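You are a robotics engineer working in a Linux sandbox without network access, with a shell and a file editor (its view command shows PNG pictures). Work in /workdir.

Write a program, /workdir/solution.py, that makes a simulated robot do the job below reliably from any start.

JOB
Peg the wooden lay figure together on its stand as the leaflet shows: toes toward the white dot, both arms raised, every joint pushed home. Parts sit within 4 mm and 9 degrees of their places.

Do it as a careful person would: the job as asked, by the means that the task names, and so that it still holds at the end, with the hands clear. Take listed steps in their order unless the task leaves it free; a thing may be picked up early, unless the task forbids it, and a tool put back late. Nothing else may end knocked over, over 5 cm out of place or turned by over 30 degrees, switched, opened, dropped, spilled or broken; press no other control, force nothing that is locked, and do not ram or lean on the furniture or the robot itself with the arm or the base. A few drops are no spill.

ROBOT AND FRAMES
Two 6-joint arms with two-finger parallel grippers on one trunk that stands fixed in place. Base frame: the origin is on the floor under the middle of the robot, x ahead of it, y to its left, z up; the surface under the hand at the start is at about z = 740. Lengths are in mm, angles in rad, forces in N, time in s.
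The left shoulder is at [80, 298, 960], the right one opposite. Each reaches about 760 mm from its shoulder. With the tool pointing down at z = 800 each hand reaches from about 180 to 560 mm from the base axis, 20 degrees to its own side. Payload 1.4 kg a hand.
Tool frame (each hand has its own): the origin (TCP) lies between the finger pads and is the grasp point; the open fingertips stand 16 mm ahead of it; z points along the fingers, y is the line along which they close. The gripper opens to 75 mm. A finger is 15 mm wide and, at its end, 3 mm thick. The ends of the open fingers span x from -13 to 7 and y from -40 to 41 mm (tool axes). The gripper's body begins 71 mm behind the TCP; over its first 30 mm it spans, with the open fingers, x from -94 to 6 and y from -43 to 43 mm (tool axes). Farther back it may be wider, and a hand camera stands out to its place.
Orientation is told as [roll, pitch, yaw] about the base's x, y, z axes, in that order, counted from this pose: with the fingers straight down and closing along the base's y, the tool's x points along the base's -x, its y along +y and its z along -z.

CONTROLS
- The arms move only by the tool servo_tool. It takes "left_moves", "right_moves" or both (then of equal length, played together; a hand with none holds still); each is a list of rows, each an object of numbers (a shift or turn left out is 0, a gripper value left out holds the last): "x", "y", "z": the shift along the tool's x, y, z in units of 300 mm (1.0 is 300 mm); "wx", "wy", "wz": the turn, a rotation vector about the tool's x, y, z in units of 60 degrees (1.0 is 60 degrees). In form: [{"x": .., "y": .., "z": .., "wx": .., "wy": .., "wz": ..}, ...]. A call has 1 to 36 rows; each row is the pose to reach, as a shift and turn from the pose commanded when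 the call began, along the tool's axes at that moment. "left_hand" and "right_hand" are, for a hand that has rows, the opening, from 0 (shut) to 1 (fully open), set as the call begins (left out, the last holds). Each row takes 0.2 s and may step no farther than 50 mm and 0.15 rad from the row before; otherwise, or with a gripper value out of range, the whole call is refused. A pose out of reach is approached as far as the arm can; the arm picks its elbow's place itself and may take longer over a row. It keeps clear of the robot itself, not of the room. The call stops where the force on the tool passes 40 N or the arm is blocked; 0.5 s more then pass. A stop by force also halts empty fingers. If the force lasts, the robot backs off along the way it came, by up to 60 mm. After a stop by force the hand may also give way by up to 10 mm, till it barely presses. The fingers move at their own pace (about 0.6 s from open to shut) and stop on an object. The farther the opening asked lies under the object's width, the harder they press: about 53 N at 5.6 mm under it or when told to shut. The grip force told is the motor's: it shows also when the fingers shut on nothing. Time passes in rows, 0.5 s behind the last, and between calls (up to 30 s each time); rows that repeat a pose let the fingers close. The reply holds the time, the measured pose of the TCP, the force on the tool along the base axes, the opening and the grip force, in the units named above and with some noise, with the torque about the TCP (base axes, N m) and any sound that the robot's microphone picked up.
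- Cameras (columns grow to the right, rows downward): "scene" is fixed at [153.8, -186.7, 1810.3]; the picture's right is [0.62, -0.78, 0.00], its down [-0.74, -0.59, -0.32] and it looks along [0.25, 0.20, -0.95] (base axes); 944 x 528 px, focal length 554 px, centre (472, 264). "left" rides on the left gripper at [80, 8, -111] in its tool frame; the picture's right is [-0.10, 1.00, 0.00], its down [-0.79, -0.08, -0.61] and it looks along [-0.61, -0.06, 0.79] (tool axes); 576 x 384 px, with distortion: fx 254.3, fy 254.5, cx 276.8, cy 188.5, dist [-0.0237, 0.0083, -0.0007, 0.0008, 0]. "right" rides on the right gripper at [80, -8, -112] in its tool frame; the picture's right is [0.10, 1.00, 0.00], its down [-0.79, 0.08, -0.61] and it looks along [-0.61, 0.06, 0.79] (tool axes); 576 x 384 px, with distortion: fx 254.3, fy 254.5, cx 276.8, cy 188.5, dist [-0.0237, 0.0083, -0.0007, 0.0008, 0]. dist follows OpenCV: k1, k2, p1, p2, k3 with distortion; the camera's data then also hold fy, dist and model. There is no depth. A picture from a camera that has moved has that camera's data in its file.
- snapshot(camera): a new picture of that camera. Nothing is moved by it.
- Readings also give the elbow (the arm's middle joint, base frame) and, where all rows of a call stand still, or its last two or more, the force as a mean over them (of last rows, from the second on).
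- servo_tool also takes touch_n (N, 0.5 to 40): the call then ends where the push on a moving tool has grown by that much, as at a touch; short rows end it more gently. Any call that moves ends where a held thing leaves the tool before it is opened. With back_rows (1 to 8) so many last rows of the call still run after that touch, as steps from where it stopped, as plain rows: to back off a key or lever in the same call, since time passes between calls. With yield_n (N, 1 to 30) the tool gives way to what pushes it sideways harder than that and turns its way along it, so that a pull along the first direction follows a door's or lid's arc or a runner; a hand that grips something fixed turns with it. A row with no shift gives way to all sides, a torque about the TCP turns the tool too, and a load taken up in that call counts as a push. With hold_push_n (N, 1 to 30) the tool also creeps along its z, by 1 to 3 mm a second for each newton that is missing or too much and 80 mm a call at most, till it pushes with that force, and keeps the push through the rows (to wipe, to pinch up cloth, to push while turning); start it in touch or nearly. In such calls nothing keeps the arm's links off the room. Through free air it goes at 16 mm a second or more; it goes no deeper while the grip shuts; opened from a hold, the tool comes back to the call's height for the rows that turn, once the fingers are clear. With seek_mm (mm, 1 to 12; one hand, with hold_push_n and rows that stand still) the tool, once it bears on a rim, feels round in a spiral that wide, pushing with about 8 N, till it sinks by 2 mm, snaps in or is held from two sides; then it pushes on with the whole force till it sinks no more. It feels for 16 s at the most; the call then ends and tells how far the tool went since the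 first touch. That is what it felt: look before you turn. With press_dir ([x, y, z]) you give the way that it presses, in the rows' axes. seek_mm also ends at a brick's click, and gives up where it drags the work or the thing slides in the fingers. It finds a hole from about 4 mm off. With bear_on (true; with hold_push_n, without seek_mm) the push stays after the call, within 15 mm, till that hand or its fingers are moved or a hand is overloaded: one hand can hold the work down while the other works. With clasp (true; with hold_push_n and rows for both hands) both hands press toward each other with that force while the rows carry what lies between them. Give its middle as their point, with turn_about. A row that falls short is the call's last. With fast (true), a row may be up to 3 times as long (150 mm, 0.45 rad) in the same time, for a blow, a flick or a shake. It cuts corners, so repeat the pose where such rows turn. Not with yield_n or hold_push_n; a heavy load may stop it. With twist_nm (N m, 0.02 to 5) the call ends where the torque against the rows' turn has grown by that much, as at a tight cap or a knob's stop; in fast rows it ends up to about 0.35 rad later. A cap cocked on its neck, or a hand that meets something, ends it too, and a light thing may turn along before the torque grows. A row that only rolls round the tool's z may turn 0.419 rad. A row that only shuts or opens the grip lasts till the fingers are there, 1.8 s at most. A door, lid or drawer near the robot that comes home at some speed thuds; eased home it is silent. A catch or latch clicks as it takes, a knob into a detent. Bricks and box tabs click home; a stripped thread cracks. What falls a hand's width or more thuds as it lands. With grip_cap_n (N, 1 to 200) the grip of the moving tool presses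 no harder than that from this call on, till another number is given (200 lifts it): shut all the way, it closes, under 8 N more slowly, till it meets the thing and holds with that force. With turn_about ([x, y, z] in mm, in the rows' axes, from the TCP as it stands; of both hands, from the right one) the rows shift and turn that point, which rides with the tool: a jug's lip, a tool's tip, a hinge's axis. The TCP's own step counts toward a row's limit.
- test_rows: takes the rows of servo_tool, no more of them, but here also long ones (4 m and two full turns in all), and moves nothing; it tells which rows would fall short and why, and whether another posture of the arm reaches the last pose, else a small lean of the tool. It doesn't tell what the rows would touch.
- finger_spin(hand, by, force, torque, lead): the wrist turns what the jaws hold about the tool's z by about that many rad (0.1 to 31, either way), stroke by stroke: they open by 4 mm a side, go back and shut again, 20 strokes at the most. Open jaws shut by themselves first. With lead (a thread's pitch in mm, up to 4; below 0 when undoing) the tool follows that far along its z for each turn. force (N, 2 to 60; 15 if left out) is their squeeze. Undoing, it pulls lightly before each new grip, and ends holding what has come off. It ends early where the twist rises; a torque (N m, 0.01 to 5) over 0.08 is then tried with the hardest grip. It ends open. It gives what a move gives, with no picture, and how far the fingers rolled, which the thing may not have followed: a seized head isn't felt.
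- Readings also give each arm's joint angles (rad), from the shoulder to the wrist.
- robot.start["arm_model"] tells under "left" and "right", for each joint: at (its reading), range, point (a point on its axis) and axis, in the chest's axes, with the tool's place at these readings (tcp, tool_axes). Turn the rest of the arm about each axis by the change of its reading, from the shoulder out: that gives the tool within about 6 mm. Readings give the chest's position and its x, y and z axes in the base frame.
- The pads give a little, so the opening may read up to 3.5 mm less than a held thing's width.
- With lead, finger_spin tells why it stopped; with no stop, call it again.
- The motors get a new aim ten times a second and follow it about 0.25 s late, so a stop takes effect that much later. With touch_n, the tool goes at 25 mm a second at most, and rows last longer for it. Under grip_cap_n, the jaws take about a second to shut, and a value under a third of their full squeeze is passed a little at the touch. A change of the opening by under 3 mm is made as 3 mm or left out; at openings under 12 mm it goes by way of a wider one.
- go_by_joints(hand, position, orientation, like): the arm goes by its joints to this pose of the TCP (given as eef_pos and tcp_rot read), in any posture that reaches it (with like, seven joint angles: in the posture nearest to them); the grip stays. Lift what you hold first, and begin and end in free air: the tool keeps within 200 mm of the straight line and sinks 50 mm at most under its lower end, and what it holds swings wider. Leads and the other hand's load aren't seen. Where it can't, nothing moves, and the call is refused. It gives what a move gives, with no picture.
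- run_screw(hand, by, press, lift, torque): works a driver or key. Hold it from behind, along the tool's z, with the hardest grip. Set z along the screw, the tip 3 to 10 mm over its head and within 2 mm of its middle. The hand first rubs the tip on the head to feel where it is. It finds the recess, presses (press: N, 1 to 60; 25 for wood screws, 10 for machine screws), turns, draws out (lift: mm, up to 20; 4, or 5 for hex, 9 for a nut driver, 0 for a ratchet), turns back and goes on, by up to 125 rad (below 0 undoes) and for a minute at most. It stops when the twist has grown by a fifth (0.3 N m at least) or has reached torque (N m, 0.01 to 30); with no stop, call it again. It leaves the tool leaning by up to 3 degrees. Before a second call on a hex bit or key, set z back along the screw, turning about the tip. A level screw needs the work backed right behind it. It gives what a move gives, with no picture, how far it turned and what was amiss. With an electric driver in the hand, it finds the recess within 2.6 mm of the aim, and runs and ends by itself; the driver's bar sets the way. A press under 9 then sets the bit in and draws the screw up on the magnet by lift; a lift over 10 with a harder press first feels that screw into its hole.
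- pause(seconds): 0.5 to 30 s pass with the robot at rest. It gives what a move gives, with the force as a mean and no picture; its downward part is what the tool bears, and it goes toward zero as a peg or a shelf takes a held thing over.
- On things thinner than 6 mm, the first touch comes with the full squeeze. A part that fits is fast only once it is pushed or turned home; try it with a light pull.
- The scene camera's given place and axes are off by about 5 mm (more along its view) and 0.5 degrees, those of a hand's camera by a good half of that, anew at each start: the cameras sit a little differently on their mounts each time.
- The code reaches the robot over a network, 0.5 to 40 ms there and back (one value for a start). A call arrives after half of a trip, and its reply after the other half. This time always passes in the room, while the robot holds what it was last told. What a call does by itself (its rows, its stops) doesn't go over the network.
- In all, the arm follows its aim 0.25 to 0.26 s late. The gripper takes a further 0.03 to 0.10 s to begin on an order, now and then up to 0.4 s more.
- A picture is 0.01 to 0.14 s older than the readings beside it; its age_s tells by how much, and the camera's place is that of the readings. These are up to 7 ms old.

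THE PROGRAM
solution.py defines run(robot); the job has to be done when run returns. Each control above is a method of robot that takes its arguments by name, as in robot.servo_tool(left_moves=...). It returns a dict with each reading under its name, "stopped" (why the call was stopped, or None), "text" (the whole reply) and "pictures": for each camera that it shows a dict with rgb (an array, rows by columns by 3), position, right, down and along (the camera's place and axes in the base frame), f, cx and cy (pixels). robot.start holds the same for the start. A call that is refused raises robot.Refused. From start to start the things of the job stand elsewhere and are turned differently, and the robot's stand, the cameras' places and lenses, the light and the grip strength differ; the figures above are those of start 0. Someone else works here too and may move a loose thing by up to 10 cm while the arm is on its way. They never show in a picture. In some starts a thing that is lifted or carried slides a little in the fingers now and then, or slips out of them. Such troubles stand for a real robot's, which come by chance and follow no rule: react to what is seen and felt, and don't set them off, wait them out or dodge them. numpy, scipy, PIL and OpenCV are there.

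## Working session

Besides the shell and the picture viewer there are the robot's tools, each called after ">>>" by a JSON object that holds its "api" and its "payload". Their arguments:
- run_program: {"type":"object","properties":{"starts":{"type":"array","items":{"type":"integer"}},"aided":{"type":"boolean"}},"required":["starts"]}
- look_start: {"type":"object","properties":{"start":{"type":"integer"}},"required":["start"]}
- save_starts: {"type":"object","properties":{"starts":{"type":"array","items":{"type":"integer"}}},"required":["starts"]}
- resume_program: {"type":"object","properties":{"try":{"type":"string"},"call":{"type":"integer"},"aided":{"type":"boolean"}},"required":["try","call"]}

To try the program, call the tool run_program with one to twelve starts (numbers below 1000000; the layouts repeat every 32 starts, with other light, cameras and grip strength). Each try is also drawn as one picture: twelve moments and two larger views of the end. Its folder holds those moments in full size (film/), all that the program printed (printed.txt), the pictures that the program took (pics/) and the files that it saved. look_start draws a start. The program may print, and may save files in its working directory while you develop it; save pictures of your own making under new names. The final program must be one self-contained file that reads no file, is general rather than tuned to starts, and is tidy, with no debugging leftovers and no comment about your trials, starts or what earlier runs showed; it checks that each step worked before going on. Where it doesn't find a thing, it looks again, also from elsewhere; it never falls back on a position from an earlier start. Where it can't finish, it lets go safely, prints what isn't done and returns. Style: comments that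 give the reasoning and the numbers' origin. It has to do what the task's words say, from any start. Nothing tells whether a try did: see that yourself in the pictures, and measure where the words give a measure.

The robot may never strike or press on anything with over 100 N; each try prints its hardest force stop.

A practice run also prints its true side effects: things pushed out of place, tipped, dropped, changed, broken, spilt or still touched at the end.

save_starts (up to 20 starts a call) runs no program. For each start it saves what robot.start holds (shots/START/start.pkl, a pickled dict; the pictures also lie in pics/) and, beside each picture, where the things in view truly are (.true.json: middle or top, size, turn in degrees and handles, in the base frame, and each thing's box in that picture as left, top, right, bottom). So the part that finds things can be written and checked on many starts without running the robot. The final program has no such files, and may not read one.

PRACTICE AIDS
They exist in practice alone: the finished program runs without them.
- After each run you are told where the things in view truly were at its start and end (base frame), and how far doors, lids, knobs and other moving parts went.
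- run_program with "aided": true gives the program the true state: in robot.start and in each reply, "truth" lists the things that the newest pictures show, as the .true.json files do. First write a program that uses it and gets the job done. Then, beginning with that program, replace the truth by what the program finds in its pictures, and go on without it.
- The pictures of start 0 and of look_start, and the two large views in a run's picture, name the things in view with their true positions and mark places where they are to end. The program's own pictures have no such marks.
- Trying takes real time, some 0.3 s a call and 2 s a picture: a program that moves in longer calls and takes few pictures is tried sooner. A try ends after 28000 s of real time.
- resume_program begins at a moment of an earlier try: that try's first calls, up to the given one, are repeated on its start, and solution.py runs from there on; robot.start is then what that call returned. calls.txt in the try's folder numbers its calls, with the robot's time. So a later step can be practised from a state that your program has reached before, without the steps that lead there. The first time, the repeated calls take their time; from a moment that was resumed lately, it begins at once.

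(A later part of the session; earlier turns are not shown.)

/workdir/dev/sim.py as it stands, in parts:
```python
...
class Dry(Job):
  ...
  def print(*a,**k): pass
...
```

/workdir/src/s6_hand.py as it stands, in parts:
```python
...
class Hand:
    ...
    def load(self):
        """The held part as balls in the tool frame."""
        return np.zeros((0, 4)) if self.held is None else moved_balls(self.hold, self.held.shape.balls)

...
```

```bash
cd /workdir; awk '/PICK head/,/SEAT 12/' runs/019_start0/out.txt | grep -v "^   truth" | cut -c1-190 | head -16; awk '/SEAT 11/{c++} c==1' runs/019_start0/out.txt | cut -c1-190 | head -14; ls runs/019_start0/s0*_1[01].jpg; python3 - <<'E'
import pickle,numpy as np
L=pickle.load(open('/workdir/runs/019_start0/log.pkl','rb'))
for e in L:
    if e.get('n') and (476<e['n']<498 or 546<e['n']<566) and e['kind']=='servo_tool':
        r=e['r'];print(e['n'],[k for k in e['kw']],len(list(e['kw'].values())[0]),np.round(np.degrees(r['right_joint angles']),1),r['right_eef_pos'],r['right_force'],[l for l in r['text'].split('\n') if not l.startswith(('clock','left_','right_','chest','stops so','left joints','right joints'))])
E
```

```text
PICK head right [  -4. -346.   21.] pitch 52 w 33/53 cost 0.5 call 465 t 677
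   sight [ 0.1  0.3  0.5 -0.1  1.7 -0. ] drift [-0.1 -0.   0.2  0.  -0.  -0.1] 0.93 79
   sight [-0.6  1.4 -0.7 -0.2 -0.2  0. ] drift [-0.2 -0.1  0.2  0.  -0.  -0.1] 0.91 88
   hold change [ 0.9 -1.4  0.5  3.5 -1.4 -0. ] 0.84
   width 31.2 hold [-1.1  1.   2.9  3.9 -0.7  0.7] 0.84
   SEAT 10 call 473 t 686
     e [ 0.4  8.9 25.4  0.9  0.6 -1.9] 0.87 par [-0.1  0.2  0.2  0.   0.1  0. ] 0.94 F [-2. -2. -2.] tell [23, 17]  true-est [ 0. -1. -0.]
     e [ 5.1  9.9 11.6 -0.5  0.1 -1.6] 0.94 par [-0.2 -0.4 -0.   0.2 -0.1  0. ] 0.94 F [5. 4. 3.] tell [29, 19]  true-est [ 0.  1. -0.]
     e [ 2.9  5.6 16.2  0.8  0.1 -1. ] 0.92 par [ 0.  -0.  -0.2 -0.3 -0.1 -0. ] 0.94 F [ 0. -1. -3.] tell [26, 20]  true-est [0. 0. 0.]
     e [ 4.1  2.9 12.9 -0.3  0.  -0.7] 0.92 par [-0.3 -0.4  0.1  0.2 -0.1 -0. ] 0.93 F [4. 4. 2.] tell [29, 19]  true-est [ 1.  1. -1.]
     e [-0.2  3.3 25.1  1.3  0.8 -0.2] 0.89 par [-0.2  0.  -0.3 -0.1 -0.1 -0. ] 0.90 F [ 1. -0.  1.] tell [23, 19]  true-est [ 1. -0.  0.]
     e [ 0.4 -0.5 11.  -0.8 -0.3 -0.3] 0.92 par [ 0.4 -0.1  0.3  0.4  0.3  0. ] 0.93 F [4. 4. 2.] tell [30, 19]  true-est [ 0.  0. -1.]
     e [ 4.1  3.6  3.8 -1.2 -1.2 -0.8] 0.86 par [ 0.9 -0.6  0.   0.4  0.5 -0. ] 0.51 F [4. 3. 2.] tell [25, 17]  true-est [-1. -2.  0.]
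     e [ 0.2 -0.2 -0.5 -0.5 -0.6  0.5] 0.94 par [-0.   0.5 -0.  -0.2  0.1 -0. ] 0.81  true-est [1. 1. 1.]
PICK arm left [-132.  193.   14.] pitch 52 w 22/42 cost 4.5 call 501 t 713
   sight [ 0.4 -0.2  0.3 -1.3 -0.8  0. ] drift [-0.6 -0.2  0.2 -0.  -0.1 -0.1] 0.94 109
   SEAT 11 call 545 t 768
     e [10.1  1.5 26.6  1.4  3.  -0.8] 0.89 par [ 0.3 -0.1 -0.3 -0.1 -0.5  0.6] 0.90 F [-4. -3. -2.] tell [0, 17]  true-est [ 0. -2. -0.]
     e [-1.4  6.  16.3 -1.3 -2.3 -1.1] 0.95 par [ 0.2 -0.2  0.4  1.4  2.4 -0.3] 0.87 F [6. 2. 2.] tell [0, 22]  true-est [ 1. -3. -1.]
     e [-1.6  4.6 16.  -0.2 -3.2  1.4] 0.85 par [-0.7  0.3 -0.  -1.   0.3 -1.8] 0.76 F [6. 2. 2.] tell [0, 11] 2nd true-est [ 2. -2. -0.]
     e [ 9.8  4.5 13.4  0.4  0.8 -1.7] 0.88 par [-0.1 -0.3 -0.1 -0.5 -1.4  0.3] 0.85 F [5. 2. 3.] tell [1, 12]  true-est [ 0. -1.  1.]
     e [ 4.   5.4 15.3  0.3 -0.2 -1.5] 0.87 par [ 0.   0.1 -0.  -0.   0.   0.3] 0.89 F [-0.  0. -1.] tell [2, 13]  true-est [ 1. -1.  1.]
     e [ 6.1  6.3 15.3  0.2  0.2 -1.5] 0.87 par [ 0.3  0.1  0.   0.1 -0.4  0.2] 0.87 F [4. 3. 2.] tell [2, 13]  true-est [ 0. -1.  0.]
     e [ 6.4  4.9 19.4  1.3  1.2 -0.8] 0.89 par [ 0.3 -0.   0.  -0.2 -0.6 -0.3] 0.88 F [-4. -1. -2.] tell [0, 12]  true-est [-1. -2.  1.]
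     e [ 4.   3.8 13.8  2.5  1.3 -0.9] 0.76 par [-0.8  0.2 -0.2 -1.  -0.7  1.3] 0.86 F [-5. -5.  4.] tell [2, 8]  true-est [-0.  1.  2.]
     e [ 1.5  2.9 13.4 -0.1 -0.8 -4. ] 0.87 par [0.3 0.6 0.1 0.2 0.8 1.8] 0.87 F [4. 3. 2.] tell [1, 13]  true-est [-1. -1.  1.]
     e [ 1.1  0.8 14.  -0.   0.2 -2.8] 0.90 par [ 0.2  0.1 -0.3  0.  -0.3  0.7] 0.92 F [4. 3. 2.] tell [1, 22] 2nd true-est [ 0. -0.  1.]
     e [ 6.9  3.6 15.4 -0.2 -0.2 -1.2] 0.94 par [-0.  -0.3 -0.   0.5 -0.1  0.8] 0.90 F [ 0.  0. -2.] tell [3, 20]  true-est [-0. -1.  0.]
     e [ 6.1  2.1 15.2  0.6  0.1 -1.1] 0.96 par [ 0.1  0.2  0.1 -0.6 -0.3  0.1] 0.90 F [5. 3. 2.] tell [3, 19]  true-est [-0.  0. -0.]
     e [ 5.5  6.1 17.3  0.8  0.6 -0.1] 0.94 par [ 0.  -0.2  0.  -0.1 -0.3 -0.4] 0.90 F [3. 1. 0.] tell [4, 20]  true-est [-0.  0.  1.]
runs/019_start0/s0501_10.jpg
runs/019_start0/s0671_11.jpg
runs/019_start0/s0805_11.jpg
479 ['right_moves'] 5 [39.6 39.8  0.  37.  47.6 87.8 -3.3] [509.6, 77.5, 1106.0] [4.6, 3.7, 2.8] []
482 ['right_moves'] 5 [40.3 38.1  0.  39.3 46.2 88.3 -3.9] [504.5, 80.1, 1109.5] [0.1, -1.0, -3.0] []
485 ['right_moves'] 5 [40.4 38.2  0.  39.2 47.1 87.9 -3.6] [502.0, 79.8, 1107.0] [3.8, 3.6, 2.3] []
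488 ['right_moves'] 5 [40.7 38.3  0.  37.5 47.  88.1 -3.8] [501.5, 83.5, 1117.9] [0.7, -0.1, 0.7] []
491 ['right_moves'] 5 [40.8 38.4  0.  39.  47.5 88.1 -3.3] [498.3, 82.9, 1104.9] [4.5, 3.5, 2.4] []
494 ['right_moves'] 3 [40.3 35.8  0.  45.5 43.4 88.4 -3.3] [500.6, 76.9, 1097.7] [3.8, 3.0, 2.0] []
497 ['right_moves'] 4 [40.7 34.   0.  50.3 39.2 88.6 -3.2] [499.5, 80.8, 1093.8] [4.7, 3.0, 2.8] []
547 ['left_moves', 'left_hand'] 23 [ 27.8  38.3   0.   45.5  52.   47.7 -38.4] [499.8, 36.1, 1074.8] [-2.7, -1.9, -1.5] []
550 ['right_moves'] 5 [ 28.9  43.7   0.   36.8  57.4  49.5 -38.8] [503.6, 44.4, 1065.1] [5.5, 2.3, 2.4] []
553 ['left_moves', 'left_hand'] 19 [ 28.9  43.6   0.   36.9  57.4  49.5 -38.8] [503.7, 44.1, 1065.4] [3.0, 1.7, 0.3] []
556 ['right_moves'] 6 [ 27.7  35.7   0.   53.1  45.3  49.  -35.3] [503.0, 34.5, 1063.6] [5.1, 2.1, 2.7] []
559 ['right_moves'] 5 [ 28.2  38.1   0.   48.1  48.5  49.3 -35.6] [504.4, 39.8, 1065.7] [-0.4, 0.1, -1.2] []
562 ['right_moves'] 5 [ 28.   38.2   0.   47.9  48.7  49.  -36. ] [505.4, 38.2, 1066.3] [4.3, 2.7, 1.5] []
565 ['right_moves'] 5 [ 28.2  37.5   0.   48.5  48.4  49.1 -36.4] [503.6, 38.9, 1069.6] [-3.5, -0.6, -1.6] []
```

```bash
cd /workdir && ls && wc -l src/* && cat dev/cfg.py
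```

```text
__pycache__
dev
lay.py
pics
runs
shots
solution.py
src
start0
v
    36 src/s0_head.py
   164 src/s1_geom.py
    95 src/s2_view.py
   240 src/s3_calib.py
   183 src/s4_shapes.py
   112 src/s5_fit.py
   255 src/s5s_search.py
   370 src/s6_hand.py
   301 src/s7_plan.py
   244 src/s8_bench.py
   255 src/s9_job.py
   182 src/s9z_run.py
  2437 total
```

```bash
cd /workdir && cat src/s0_head.py src/s1_geom.py src/s2_view.py src/s4_shapes.py src/s5_fit.py
```

```text
"""Pegs the wooden lay figure together on its stand.

Lengths are in mm and angles in rad unless a name or comment says otherwise. All places are kept in
the board frame: its origin lies on the mat under the stand's rod, z is up, and the white dot lies
toward -x. The board carries 17 small pins, which serve as the calibration target for both arms.
"""
import collections
import contextlib
import copy
import functools
import itertools

import cv2
import numpy as np
from scipy.linalg import block_diag
from scipy.spatial import ConvexHull, cKDTree
from scipy.spatial.distance import cdist
from scipy.spatial.transform import Rotation

cv2.setNumThreads(1)
DEG = np.pi / 180
UP = np.array([0., 0., 1.])


class Trouble(Exception):
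    """A step did not work; the message says what was seen or felt."""


class NoWay(Trouble):
    """No free way or posture was found; nothing has moved."""


class Slipped(Trouble):
    """A part has left the fingers."""


# ---------------------------------------------------------------------------------------------
# Poses (4 x 4, also in stacks) and the arm's nominal kinematics
# ---------------------------------------------------------------------------------------------

def shift(x=0., y=0., z=0.):
    M = np.eye(4)
    M[:3, 3] = x, y, z
    return M


def turn(axis, angle):
    """A turn about x (0), y (1) or z (2); a stack of turns for an array of angles."""
    angle = np.asarray(angle, float)
    M = np.zeros(angle.shape + (4, 4))
    i, j = (axis + 1) % 3, (axis + 2) % 3
    M[..., 3, 3] = M[..., axis, axis] = 1
    M[..., i, i] = M[..., j, j] = np.cos(angle)
    M[..., j, i] = np.sin(angle)
    M[..., i, j] = -M[..., j, i]
    return M


def inv(M):
    N = np.zeros_like(M)
    N[..., :3, :3] = np.swapaxes(M[..., :3, :3], -1, -2)
    N[..., :3, 3] = -(N[..., :3, :3] @ M[..., :3, 3:])[..., 0]
    N[..., 3, 3] = 1
    return N


def motion(v):
    """The pose for a 6-vector of shift (mm) and rotation vector (degrees)."""
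    v = np.asarray(v, float)
    M = np.zeros(v.shape[:-1] + (4, 4))
    M[..., :3, :3] = Rotation.from_rotvec(v[..., 3:] * DEG).as_matrix()
    M[..., :3, 3] = v[..., :3]
    M[..., 3, 3] = 1
    return M


def gap(A, B):
    """The 6-vector that leads from A to B in A's axes: B = A @ motion(gap(A, B))."""
    D = inv(A) @ B
    return np.concatenate([D[..., :3, 3], Rotation.from_matrix(D[..., :3, :3]).as_rotvec() / DEG], -1)


def carry(M, points):
    """The points as seen from outside the frame M (or from outside each frame of a stack)."""
    return np.asarray(points, float) @ np.swapaxes(M[..., :3, :3], -1, -2) + (
        M[..., None, :3, 3] if M.ndim > 2 else M[:3, 3])


def placed(M, position):
    M = M.copy()
    M[..., :3, 3] = position
    return M


def norm(v):
    return np.linalg.norm(v, axis=-1)


def unit(v):
    return v / np.maximum(norm(v), 1e-9)[..., None]


def wrap(angle, period=2 * np.pi):
    return (angle + period / 2) % period - period / 2


def grid(*axes):
    return np.stack(np.meshgrid(*axes, indexing='ij'), -1).reshape(-1, len(axes))


def box_distance(points, low, high):
    outside = np.maximum(low - points, points - high)
    return norm(np.maximum(outside, 0)) + np.minimum(outside.max(-1), 0)


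def skew(v):
    return np.cross(np.eye(3), v[..., None, :])


def tool_axes(heading, pitch, roll=0.):
    """The tool leaning by pitch from straight down toward heading, then rolled about the fingers."""
    return turn(2, heading) @ turn(1, np.pi - np.asarray(pitch)) @ turn(2, roll)


# The chain of robot.start["arm_model"], turned back to zero readings: (axis, offset to the joint).
# Both arms are alike once the left one's first, fifth and sixth readings are negated.
CHAIN = ((2, (0, 0, 0)), (1, (20, 0, 0)), (1, (0, 0, 264)), (1, (-60, 0, 245)), (0, (0, 0, 74)), (2, (0, 0, 0)))
WRIST_TO_TCP = np.array([44, 0, 166.3])
JOINT_LOW = np.array([-2.5, -1.536, 0.035, -1.536, -1.536, -2.059])
JOINT_HIGH = np.array([2.5, 2.059, 3.054, 1.536, 1.536, 2.059])
STRAIGHT_ELBOW = np.arctan2(60, 245)
SIDE = {'left': 1, 'right': -1}


def link_frames(q):
    """The frames of the six joints and of the tool, from the arm's root."""
    frames, M = [], np.eye(4)
    for j, (axis, offset) in enumerate(CHAIN):
        M = M @ shift(*offset) @ turn(axis, q[..., j])
        frames.append(M)
    return frames + [M @ shift(*WRIST_TO_TCP)]


def forward(q):
    return link_frames(q)[-1]


def backward(M):
    """The elbow-up joints for a tool pose; out of reach the elbow comes out straight."""
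    wrist = M[..., :3, 3] - M[..., :3, :3] @ WRIST_TO_TCP
    q1 = np.arctan2(wrist[..., 1], wrist[..., 0])
    R = turn(2, -q1) @ M
    q5 = -np.arcsin(np.clip(R[..., 1, 2], -1, 1))
    pitch = np.arctan2(R[..., 0, 2], R[..., 2, 2]) % (2 * np.pi)
    R = turn(0, -q5) @ turn(1, -pitch) @ R
    out = np.hypot(wrist[..., 0], wrist[..., 1]) - 20 - 74 * np.sin(pitch)
    up = wrist[..., 2] - 74 * np.cos(pitch)
    upper, fore = 264, np.hypot(60, 245)
    bend = np.arccos(np.clip((out ** 2 + up ** 2 - upper ** 2 - fore ** 2) / (2 * upper * fore), -1, 1))
    q2 = np.arctan2(out, up) - np.arctan2(fore * np.sin(bend), upper + fore * np.cos(bend))
    q3 = bend + STRAIGHT_ELBOW
    return np.stack([q1, q2, q3, pitch - q2 - q3, q5, np.arctan2(R[..., 1, 0], R[..., 0, 0])], -1)


def slack(q):
    """How far (rad) the nearest joint is from its stop; a nearly straight elbow counts as a stop."""
    room = np.minimum(q - JOINT_LOW, JOINT_HIGH - q).min(-1)
    return np.minimum(room, (q[..., 2] - STRAIGHT_ELBOW - 0.2) / 2)


def jacobian(q, point=None):
    """Shift (mm) of a point of the tool and turn (rad) per rad of each joint, in the root's axes."""
    frames = link_frames(q)
    point = frames[-1][..., :3, 3] if point is None else point
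    axes = [F[..., :3, axis] for F, (axis, _) in zip(frames, CHAIN)]
    return np.stack([np.concatenate([np.cross(a, point - F[..., :3, 3]), a], -1)
                     for a, F in zip(axes, frames)], -1)


def weight_torque(q):
    """Roughly what each joint carries (N m); the calibration finds how far that bends it."""
    frames = link_frames(q)
    torque = np.zeros(q.shape)
    for last, centre, kg in ((1, (0, 0, 130), 1.2), (2, (-50, 0, 120), 1.), (4, (0, 0, 0), .7), (5, (0, 0, 90), .7)):
        point = (frames[last] @ np.r_[centre, 1.])[..., :3]
        for j in range(1, last + 1):
            lever = np.cross(point - frames[j][..., :3, 3], -UP)
            torque[..., j] += 0.00981 * kg * (lever * frames[j][..., :3, CHAIN[j][0]]).sum(-1)
    return torque


def nominal_mount(side):
    """The hand camera (right, down, along) in the tool frame, as the robot's data give it."""
    along = unit(np.array([-0.609, -0.0595 * side, 0.791]))
    right = unit(np.cross(along, UP))
    M = shift(80, 7.85 * side, -111)
    M[:3, :3] = np.c_[right, np.cross(along, right), along]
    return M


# ---------------------------------------------------------------------------------------------
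# Pictures
# ---------------------------------------------------------------------------------------------

def sample(image, uv):
    """The image between its pixels, at an array (n, m, 2) of places."""
    uv = uv.astype(np.float32)
    return cv2.remap(image, uv[..., 0], uv[..., 1], cv2.INTER_LINEAR, borderMode=cv2.BORDER_REPLICATE)


class View:
    """One picture with its lens, the camera's pose in the board frame and that pose's covariance."""

    def __init__(self, picture):
        self.rgb = np.asarray(picture['rgb'])
        self.size = np.array(self.rgb.shape[1::-1])
        self.focal = np.array([picture['f'], picture.get('fy', picture['f'])], float)
        self.centre = np.array([picture['cx'], picture['cy']], float)
        self.dist = np.array(picture.get('dist', np.zeros(5)), float)
        left, _, right = np.linalg.svd(np.c_[picture['right'], picture['down'], picture['along']])
        self.told = shift(*picture['position'])
        self.told[:3, :3] = left @ right
        self.pose, self.cov = self.told, np.eye(6)
        self.hand = self.reading = None
        self.own_jaws, self.other_jaws = [], []
        self.cache = {}

    def local(self, points, pose=None):
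        pose = self.pose if pose is None else pose
        return (np.asarray(points, float) - pose[:3, 3]) @ pose[:3, :3]

    def pixels(self, local):
        flat = local[..., :2] / np.maximum(local[..., 2:], 1.)
        x, y = flat[..., 0], flat[..., 1]
        k1, k2, p1, p2, _ = self.dist
        r2 = np.minimum(x * x + y * y, 3.)
        gain = 1 + k1 * r2 + k2 * r2 * r2
        bent = np.stack([x * gain + 2 * p1 * x * y + p2 * (r2 + 2 * x * x),
                         y * gain + 2 * p2 * x * y + p1 * (r2 + 2 * y * y)], -1)
        return bent * self.focal + self.centre

    def project(self, points, pose=None):
        return self.pixels(self.local(points, pose))

    def inside(self, uv, border=0):
        return ((uv >= border) & (uv <= self.size - 1 - border)).all(-1)

    def shows(self, point, radius=0.):
        """Whether a ball reaches into the picture; below zero, whether a point lies that far inside."""
        local = self.local(point)
        return local[2] > 40 and self.inside(self.pixels(local), -radius * self.focal[0] / local[2])

    def rays(self, uv):
        K = np.array([[self.focal[0], 0, self.centre[0]], [0, self.focal[1], self.centre[1]], [0, 0, 1]])
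        flat = cv2.undistortPoints(np.asarray(uv, float).reshape(-1, 1, 2), K, self.dist).reshape(-1, 2)
        return np.c_[flat, np.ones(len(flat))] @ self.pose[:3, :3].T

    def on_level(self, uv, z):
        """Where the pixels' rays meet the height z; very far away where they don't."""
        rays, eye = self.rays(uv), self.pose[:3, 3]
        return eye + rays * ((z - eye[2]) / np.minimum(rays[:, 2], -1e-3))[:, None]

    def flow(self, local):
        """Pixels (n, 2, 3) by which points move per mm along the camera's axes."""
        J = np.zeros((len(local), 2, 3))
        J[:, 0, 0], J[:, 1, 1] = self.focal
        J[:, :, 2] = -self.focal * local[:, :2] / local[:, 2:]
        return J / local[:, 2, None, None]

    def own_flow(self, local):
        """Pixels (n, 2, 6) by which points move per mm and degree of the camera's own motion."""
        J = self.flow(local)
        return np.concatenate([-J, J @ skew(local) * DEG], -1)

    @property
    def screens(self):
        """The grippers that hide things; the camera's own one moves with it."""
        return [Body(jaws.shape, self.pose @ jaws.pose) for jaws in self.own_jaws] + self.other_jaws

    @property
    def smooth(self):
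        if 'smooth' not in self.cache:
            self.cache['smooth'] = cv2.GaussianBlur(self.rgb.astype(np.float32), (0, 0), 0.7)
        return self.cache['smooth']

    @property
    def warmth(self):
        """Red over blue: about 0.2 on wood, 0 on grey and white, -0.1 on the mat."""
        return warmth(self.smooth)


def warmth(rgb):
    return (rgb[..., 0] - rgb[..., 2]) / (rgb.sum(-1) + 15)


# ---------------------------------------------------------------------------------------------
# The parts: convex pieces measured in close pictures, and how they go together
# ---------------------------------------------------------------------------------------------

WOOD, DARK, OTHER = range(3)


def lathe(*rings, sides=24, power=2.):
    """The corners of a turned piece, from rings (z, radius) or (z, radius along x, radius along y)."""
    c, s = np.cos(np.arange(sides) * 2 * np.pi / sides), np.sin(np.arange(sides) * 2 * np.pi / sides)
    bulge = (abs(c) ** power + abs(s) ** power) ** (-1 / power)
    return np.concatenate([np.c_[ring[1] * c * bulge, ring[-1] * s * bulge, np.full(sides, ring[0])] for ring in rings])


def bead(z, radius, low, high, x=0.):
    """A ball around (x, 0, z), cut flat at the heights low and high."""
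    angles = np.linspace(*np.arcsin((np.array([low, high]) - z) / radius), 8)
    return lathe(*zip(z + radius * np.sin(angles), radius * np.cos(angles))) + [x, 0, 0]


def block(low, high):
    return grid(*zip(low, high)).astype(float)


class Piece:
    """A convex solid."""

    def __init__(self, corners, finish=WOOD):
        self.corners, self.finish = corners, finish
        self.hull = ConvexHull(corners)
        self.planes = np.unique(self.hull.equations.round(4), axis=0)
        self.centre = (corners.min(0) + corners.max(0)) / 2
        self.radius = norm(corners - self.centre).max()

    def depth(self, points):
        return -(points @ self.planes[:, :3].T + self.planes[:, 3]).max(-1)

    def crossing(self, eye, points, grown=0.):
        """Where the ray from eye through each point (at 1) enters the piece; inf where it misses."""
        rays = points - eye
        found = np.full(len(points), np.inf)
        near = norm(np.cross(unit(rays), self.centre - eye)) < self.radius + max(grown, 0)
        if near.any():
            height, rate = self.planes[:, :3] @ eye + self.planes[:, 3] - grown, rays[near] @ self.planes[:, :3].T
            at = -height / np.where(rate == 0, 1e-9, rate)
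            enter, leave = np.where(rate < 0, at, 0).max(1), np.where(rate >= 0, at, np.inf).min(1)
            found[near] = np.where(enter < leave, enter, np.inf)
        return found

    def skin(self):
        """Points all over the surface, about 2 mm apart."""
        faces = self.corners[self.hull.simplices]
        mixes = np.random.default_rng(0).dirichlet([.7] * 3, 1 + 6000 // len(faces))
        points = np.r_[self.corners, (mixes @ faces).reshape(-1, 3)]
        return points[np.unique(points // 2.5, axis=0, return_index=True)[1]]

    def balls(self):
        """A few balls that stand for the piece to within about 1.5 mm."""
        bare = self.skin()
        half = np.ptp(self.corners, axis=0) / 2
        centres = self.centre + grid(*[np.arange(-(h // 2), h // 2 + 1) * 2 for h in half])
        radii = self.depth(centres) + 0.8
        centres, radii = centres[radii > 2], radii[radii > 2]
        covers = cdist(centres, bare) < radii[:, None] + 2
        chosen = []
        while covers.shape[1] > 0.04 * len(bare) and covers.any():
            chosen.append((covers.sum(1) + 0.01 * radii).argmax())
            covers = covers[:, ~covers[chosen[-1]]]
        return np.c_[centres[chosen], radii[chosen]]


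def peg(x, z, square=False, height=12.):
    """A dark peg, 6 mm across, with its chamfer."""
    rings = (0, 2.95), (height - 1.6, 2.95), (height, 1.85)
    corners = np.concatenate([block((-r, -r, h), (r, r, h))[::2] for h, r in rings]) if square else lathe(*rings, sides=12)
    return Piece(corners + [x, 0, z], DARK)


class Shape:
    """A kind of part. Its origin is the mouth of its socket, z is up, and toes point along -y.

    period: the turn about z after which it looks the same (0 for a round part).
    grips: where the pads may lie, as (height or point, direction of closing or None for any, width, cost).
    lies: how it rests when it has fallen over, as (tilt, azimuth of the side that is down) in degrees;
    in these poses its centre of mass lies lowest."""

    def __init__(self, name, period, grips, *pieces, lies=()):
        self.name, self.period, self.grips = name, period, grips
        self.pieces = [p if isinstance(p, Piece) else Piece(p) for p in pieces]
        self.corners = np.concatenate([p.corners for p in self.pieces])
        self.centre = (self.corners.min(0) + self.corners.max(0)) / 2
        self.radius = norm(self.corners - self.centre).max()
        rests = [turn(1, tilt * DEG) @ turn(2, -azimuth * DEG) for tilt, azimuth in ((0, 0), *lies)]
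        # Each resting pose, the upright one first, with its middle over the origin of a level surface.
        self.rests = [placed(M, -np.r_[carry(M, self.centre)[:2], carry(M, self.corners)[:, 2].min()]) for M in rests]

    def balls(self):
        return np.concatenate([p.balls() for p in self.pieces])


X, Y = np.eye(3)[:2]
FOOT = Shape('foot', 2 * np.pi, [(13, X, 19.5, 0), (16, None, 18.5, .5), (29, None, 6, 6)],
             lathe((0, 10), (7, 10), (14, 9.3), (21, 8)),
             np.array([(s * x, -y, k * (16.4 - 0.325 * y)) for s in (1, -1) for k in (0, 1)
                       for x, y in ((8.6, 4.7), (9.8, 18.3), (10.3, 24.5), (9.2, 32.5), (4.3, 38))]),
             peg(0, 21), lies=[(96, 0), (96, 180)])
SHIN = Shape('shin', 0, [(34, None, 21.4, 0), (55.7, None, 19.4, 1.5)],
             lathe((0, 7), (10, 8.3), (20, 9.7), (30, 10.5), (36, 10.7), (42, 10), (48, 7)),
             bead(55.7, 9.7, 48, 62), peg(0, 62), lies=[(88, 0)])
THIGH = Shape('thigh', 0, [(41, None, 26, 0), (58, None, 22.6, 1.5)],
              lathe((0, 9.1), (12, 10.5), (24, 11.7), (36, 12.9), (46, 13.1), (51, 8.2)),
              bead(58.1, 11.3, 50, 66), peg(0, 66), lies=[(85, 0)])
PELVIS = Shape('pelvis', np.pi, [(16, Y, 36, 0), (16, X, 67, 2), (44, X, 6, 5), (44, Y, 6, 5)],
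               lathe((0, 33.5, 17.6), (8, 33.5, 18.1), (20, 33.3, 18), (28, 30.3, 16.4), (36, 22.8, 12.3),
                     sides=32, power=3.), peg(0, 36, True), lies=[(90, 90)])
WAIST = Shape('waist ball', np.pi / 2, [(13, None, 31, 0), (30, X, 6, 4), (30, Y, 6, 4)],
              bead(11, 15.5, 0, 22), peg(0, 22, True), lies=[(116, 0)])
TORSO = Shape('torso', np.pi, [(34, Y, 39.6, 0), (49, None, 38, 2), (66, None, 6, 5), (10, X, 67.5, 4)],
              lathe((0, 25.6, 13.7), (10, 31.3, 16), (20, 35.7, 18.2), (30, 39.1, 19.8), (40, 39.9, 19.9), sides=32),
              lathe((40, 20, 19.1), (48, 18.6, 18.2), (54, 15.3, 14.8), (58, 9.2, 9.2)),
              peg(0, 58), peg(32, 40, True, 13.5), peg(-32, 40, True, 13.5), lies=[(84, 90), (107, 90)])
NECK = Shape('neck', 0, [(12, None, 16, 0), (25, None, 6, 4)],
             lathe((0, 8.9), (6, 7.8)), lathe((6, 7.8), (17, 8)), peg(0, 17), lies=[(93, 0)])
HEAD = Shape('head', 0, [(25, None, 32.6, 0)],
             lathe((0, 8.1), (6, 11.8), (13, 14.7), (21, 16.3), (28, 16.3), (35, 14.2), (41, 9.7), (44, 2.5)),
             lies=[(82, 0)])
ARM = Shape('arm', 2 * np.pi, [(11, None, 22, 0), ((19, 0, 10), Y, 17.8, .3), ((53, 0, 10.5), None, 20.8, 1.5),
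                               ((53, 0, 25), None, 6, 4)],
            bead(8.6, 11.1, 0, 19.6), bead(9.5, 10.4, 0, 17.2, 53),
            lathe((8, 7.5), (19, 8.9), (32, 8), (46, 6.6), sides=16)[:, [2, 0, 1]] + [0, 0, 9.5],
            peg(53, 17.2), lies=[(113, 90), (113, -90)])
FOREARM = Shape('forearm', 0, [(14, None, 17, 0), (40, None, 14.4, 1.5)],
                lathe((0, 7), (8, 8.6), (16, 8.4), (26, 7.1), (34, 6.1)), bead(39.9, 7.2, 34, 44),
                peg(0, 44), lies=[(93, 0)])
HAND = Shape('hand', np.pi, [(height, turn(2, angle * DEG)[:3, 0], size * 2 * np.hypot(11.2 * np.cos(angle * DEG), 7.1 * np.sin(angle * DEG)),
                              extra + 2.5 * abs(np.sin(2 * angle * DEG)))
                             for height, size, extra in ((15, 1, 0), (23, .93, 1)) for angle in (-30, -15, 0, 15, 30, 90)],
             lathe((0, 9.8, 6.2), (6, 10.9, 7.1), (14, 11.2, 7.1), (23, 10.2, 6.6), (30, 8.1, 5.3), (36, 3.3, 2.1)),
             lies=[(96, 90)])
STAND = Shape('stand', 2 * np.pi, [], Piece(lathe((0, 64), (13.5, 64), (18, 59), (20, 52), sides=48), OTHER),
              Piece(lathe((20, 1.95), (187, 1.95), sides=8), OTHER), peg(19, 20, True, 10), peg(-19, 20, True, 10))
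STAND.balls = np.r_[[(0, 0, z, 2.5) for z in range(21, 187, 3)], [(x, 0, 26, 5) for x in (19, -19)]]

# The leaflet's steps in their order: the part, the step that it sits on (None: the stand), its place
# there and its turn. Steps of the same shape may be done in either order.
STEPS = [(FOOT, None, (19, 0, 20), 0), (FOOT, None, (-19, 0, 20), 0),
         (SHIN, 0, (0, 0, 21), 0), (SHIN, 1, (0, 0, 21), 0),
         (THIGH, 2, (0, 0, 62), 0), (THIGH, 3, (0, 0, 62), 0),
         (PELVIS, None, (0, 0, 169), 0), (WAIST, 6, (0, 0, 36), 0), (TORSO, 7, (0, 0, 22), 0),
         (NECK, 8, (0, 0, 58), 0), (HEAD, 9, (0, 0, 17), 0),
         (ARM, 8, (32, 0, 40), 0), (ARM, 8, (-32, 0, 40), np.pi),
         (FOREARM, 11, (53, 0, 17.2), 0), (FOREARM, 12, (53, 0, 17.2), 0),
         (HAND, 13, (0, 0, 44), 0), (HAND, 14, (0, 0, 44), 0)]
SHAPES = list(dict.fromkeys(step[0] for step in STEPS))


class Body:
    """A shape somewhere, with the spread (mm and degrees, in the board's axes) of what is known of its pose.

    A rare stance has to fit the pictures better than a plain one, by its doubt."""

    def __init__(self, shape, pose, spread=(2, 2, .6, 1, 1, 6), doubt=0.):
        self.shape, self.pose, self.spread, self.doubt = shape, pose, np.array(spread, float), doubt
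        self.support = self.points = 0

    @property
    def centre(self):
        return carry(self.pose, self.shape.centre)

    @property
    def balls(self):
        return moved_balls(self.pose, self.shape.balls)

    @property
    def tilt(self):
        return np.arccos(np.clip(self.pose[2, 2], -1, 1))


def moved_balls(M, balls):
    return np.c_[carry(M, balls[:, :3]), balls[:, 3]]


# ---------------------------------------------------------------------------------------------
# Fitting shapes to pictures by their outlines
# ---------------------------------------------------------------------------------------------

def outline(view, body, spacing):
    """Points (own frame) on the outline of the body's pieces, their outward normals in the picture,
    and the number of the piece that each lies on."""
    found = []
    for k, piece in enumerate(body.shape.pieces):
        uv = view.project(carry(body.pose, piece.corners))
        a = cv2.convexHull(uv.astype(np.float32), returnPoints=False)[:, 0]
        b = np.roll(a, -1)
        sides = uv[b] - uv[a]
        run = np.r_[0, np.cumsum(norm(sides))]
        count = int(np.clip(run[-1] / spacing, 8, 150))
        at = (np.arange(count) + 0.5) * run[-1] / count
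        side = np.clip(np.searchsorted(run, at) - 1, 0, len(a) - 1)
        t = ((at - run[side]) / np.maximum(np.diff(run)[side], 1e-9))[:, None]
        found.append((piece.corners[a[side]] * (1 - t) + piece.corners[b[side]] * t,
                      unit(sides[side, ::-1] * [1, -1]), np.full(count, k)))
    return [np.concatenate(column) for column in zip(*found)]


def in_sight(view, points, finish, others, own=None, pieces=None):
    """Which outline points nothing hides, and which of them have no wood of a part right behind."""
    eye = view.pose[:3, 3]
    seen = view.inside(view.project(points), 3) & (view.local(points)[:, 2] > 30)
    clear = np.ones(len(points), bool)
    rays = unit(points - eye)
    for body in others:
        if norm(np.cross(rays, body.centre - eye)).min() > body.shape.radius + 2:
            continue
        back = inv(body.pose)
        own_eye, own_points = carry(back, eye), carry(back, points)
        for k, piece in enumerate(body.shape.pieces):
            at = piece.crossing(own_eye, own_points, 0.4 if body is own else 1.)
            if body is own:
                at[pieces == k] = np.inf
            seen &= at > 1
            if piece.finish == WOOD:
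                clear &= np.isinf(at) | (finish != WOOD)
    return seen, seen & clear


def visible_outline(view, body, others, spacing=2.5):
    """The part of the body's outline that should show as an edge: points, normals and finishes."""
    points, normals, pieces = outline(view, body, spacing)
    finish = np.array([p.finish for p in body.shape.pieces])[pieces]
    around = [body] + [b for b in others if b is not body] + view.screens
    keep = in_sight(view, carry(body.pose, points), finish, around, body, pieces)[1]
    return points[keep], normals[keep], finish[keep]


def find_edges(view, uv, normals, reach):
    """How far (pixels) along each normal the best edge lies, and its strength. A change of colour
    counts more than one of brightness, which a shadow makes too."""
    offsets = np.arange(-reach - 1, reach + 1.01, 0.5)
    profile = sample(view.smooth, uv[:, None] + offsets[:, None] * normals[:, None])
    change = (profile[:, 2:] - profile[:, :-2]) * np.sqrt(80 / (profile.mean((1, 2), keepdims=True) + 10))
    grey = change.mean(2, keepdims=True)
    strength = np.sqrt(grey[..., 0] ** 2 + 4 * ((change - grey) ** 2).sum(2))
    return peak_offset(strength * np.exp(-(offsets[1:-1] / (2 * reach)) ** 2), offsets[1:-1])


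def fit(bodies, views, others=(), reaches=(5, 3.5, 2.5, 1.5, 1.5), keep_views=False):
    """Moves the bodies and the views, each within its spread, until the outlines lie on edges.

    Each body gets its support (the share of its visible outline that lies on an edge) and the number
    of points that this rests on."""
    things = list(bodies) + list(views)
    starts = [thing.pose for thing in things]
    axes = [np.kron(np.eye(2), body.pose[:3, :3]) / body.spread[:, None] for body in bodies]
    priors = [A.T @ A for A in axes] + [np.linalg.inv(view.cov) for view in views]
    for reach in reaches:
        H = block_diag(*priors)
        pull = np.concatenate([P @ gap(thing.pose, start) for P, thing, start in zip(priors, things, starts)])
        hits = [[np.zeros(0, bool)] for _ in bodies]
        for (i, body), (j, view) in itertools.product(enumerate(bodies), enumerate(views, len(bodies))):
            if not view.shows(body.centre, body.shape.radius):
                continue
            points, normals, _ = visible_outline(view, body, list(bodies) + list(others))
            if len(points) < 6:
                continue
            local = view.local(carry(body.pose, points))
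            uv = view.pixels(local)
            miss, strength = find_edges(view, uv, normals, reach)
            # Neighbouring points share their errors, hence the factor; an edge on the ground has a shadow.
            weight = (strength > 4) * (abs(miss) < reach) / (3 * ((0.1 + 0.15 * reach) ** 2 + miss ** 2))
            weight *= np.where(carry(body.pose, points)[:, 2] < 1.5, 0.3, 1)
            push = np.einsum('ni,nij->nj', normals, view.flow(local)) @ view.pose[:3, :3].T @ body.pose[:3, :3]
            J = np.c_[push, np.cross(points, push) * DEG, np.einsum('ni,nij->nj', normals, view.own_flow(local))]
            # An outline may come out 2 % or 0.3 pixels too large or small; that says little about distance.
            swell = np.c_[0.02 * ((uv - view.project(body.centre)) * normals).sum(1), np.full(len(uv), 0.3)]
            weighed = J.T * weight
            weighed -= weighed @ swell @ np.linalg.solve(swell.T * weight @ swell + np.eye(2), swell.T * weight)
            at = np.r_[6 * i:6 * i + 6, 6 * j:6 * j + 6]
            H[np.ix_(at, at)] += weighed @ J
            pull[at] += weighed @ miss
            hits[i].append((strength > 4) & (abs(miss) < 0.8))
        cov = np.linalg.inv(H)
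        for thing, step in zip(things, (cov @ pull).reshape(-1, 6)):
            thing.pose = thing.pose @ motion(step)
    for i, body in enumerate(bodies):
        found = np.concatenate(hits[i])
        body.support, body.points = found.sum() / (len(found) + 5), len(found)
    for j, view in enumerate(views, len(bodies)):
        if keep_views:
            view.cov = cov[6 * j:6 * j + 6, 6 * j:6 * j + 6]
        else:
            view.pose = starts[j]
```

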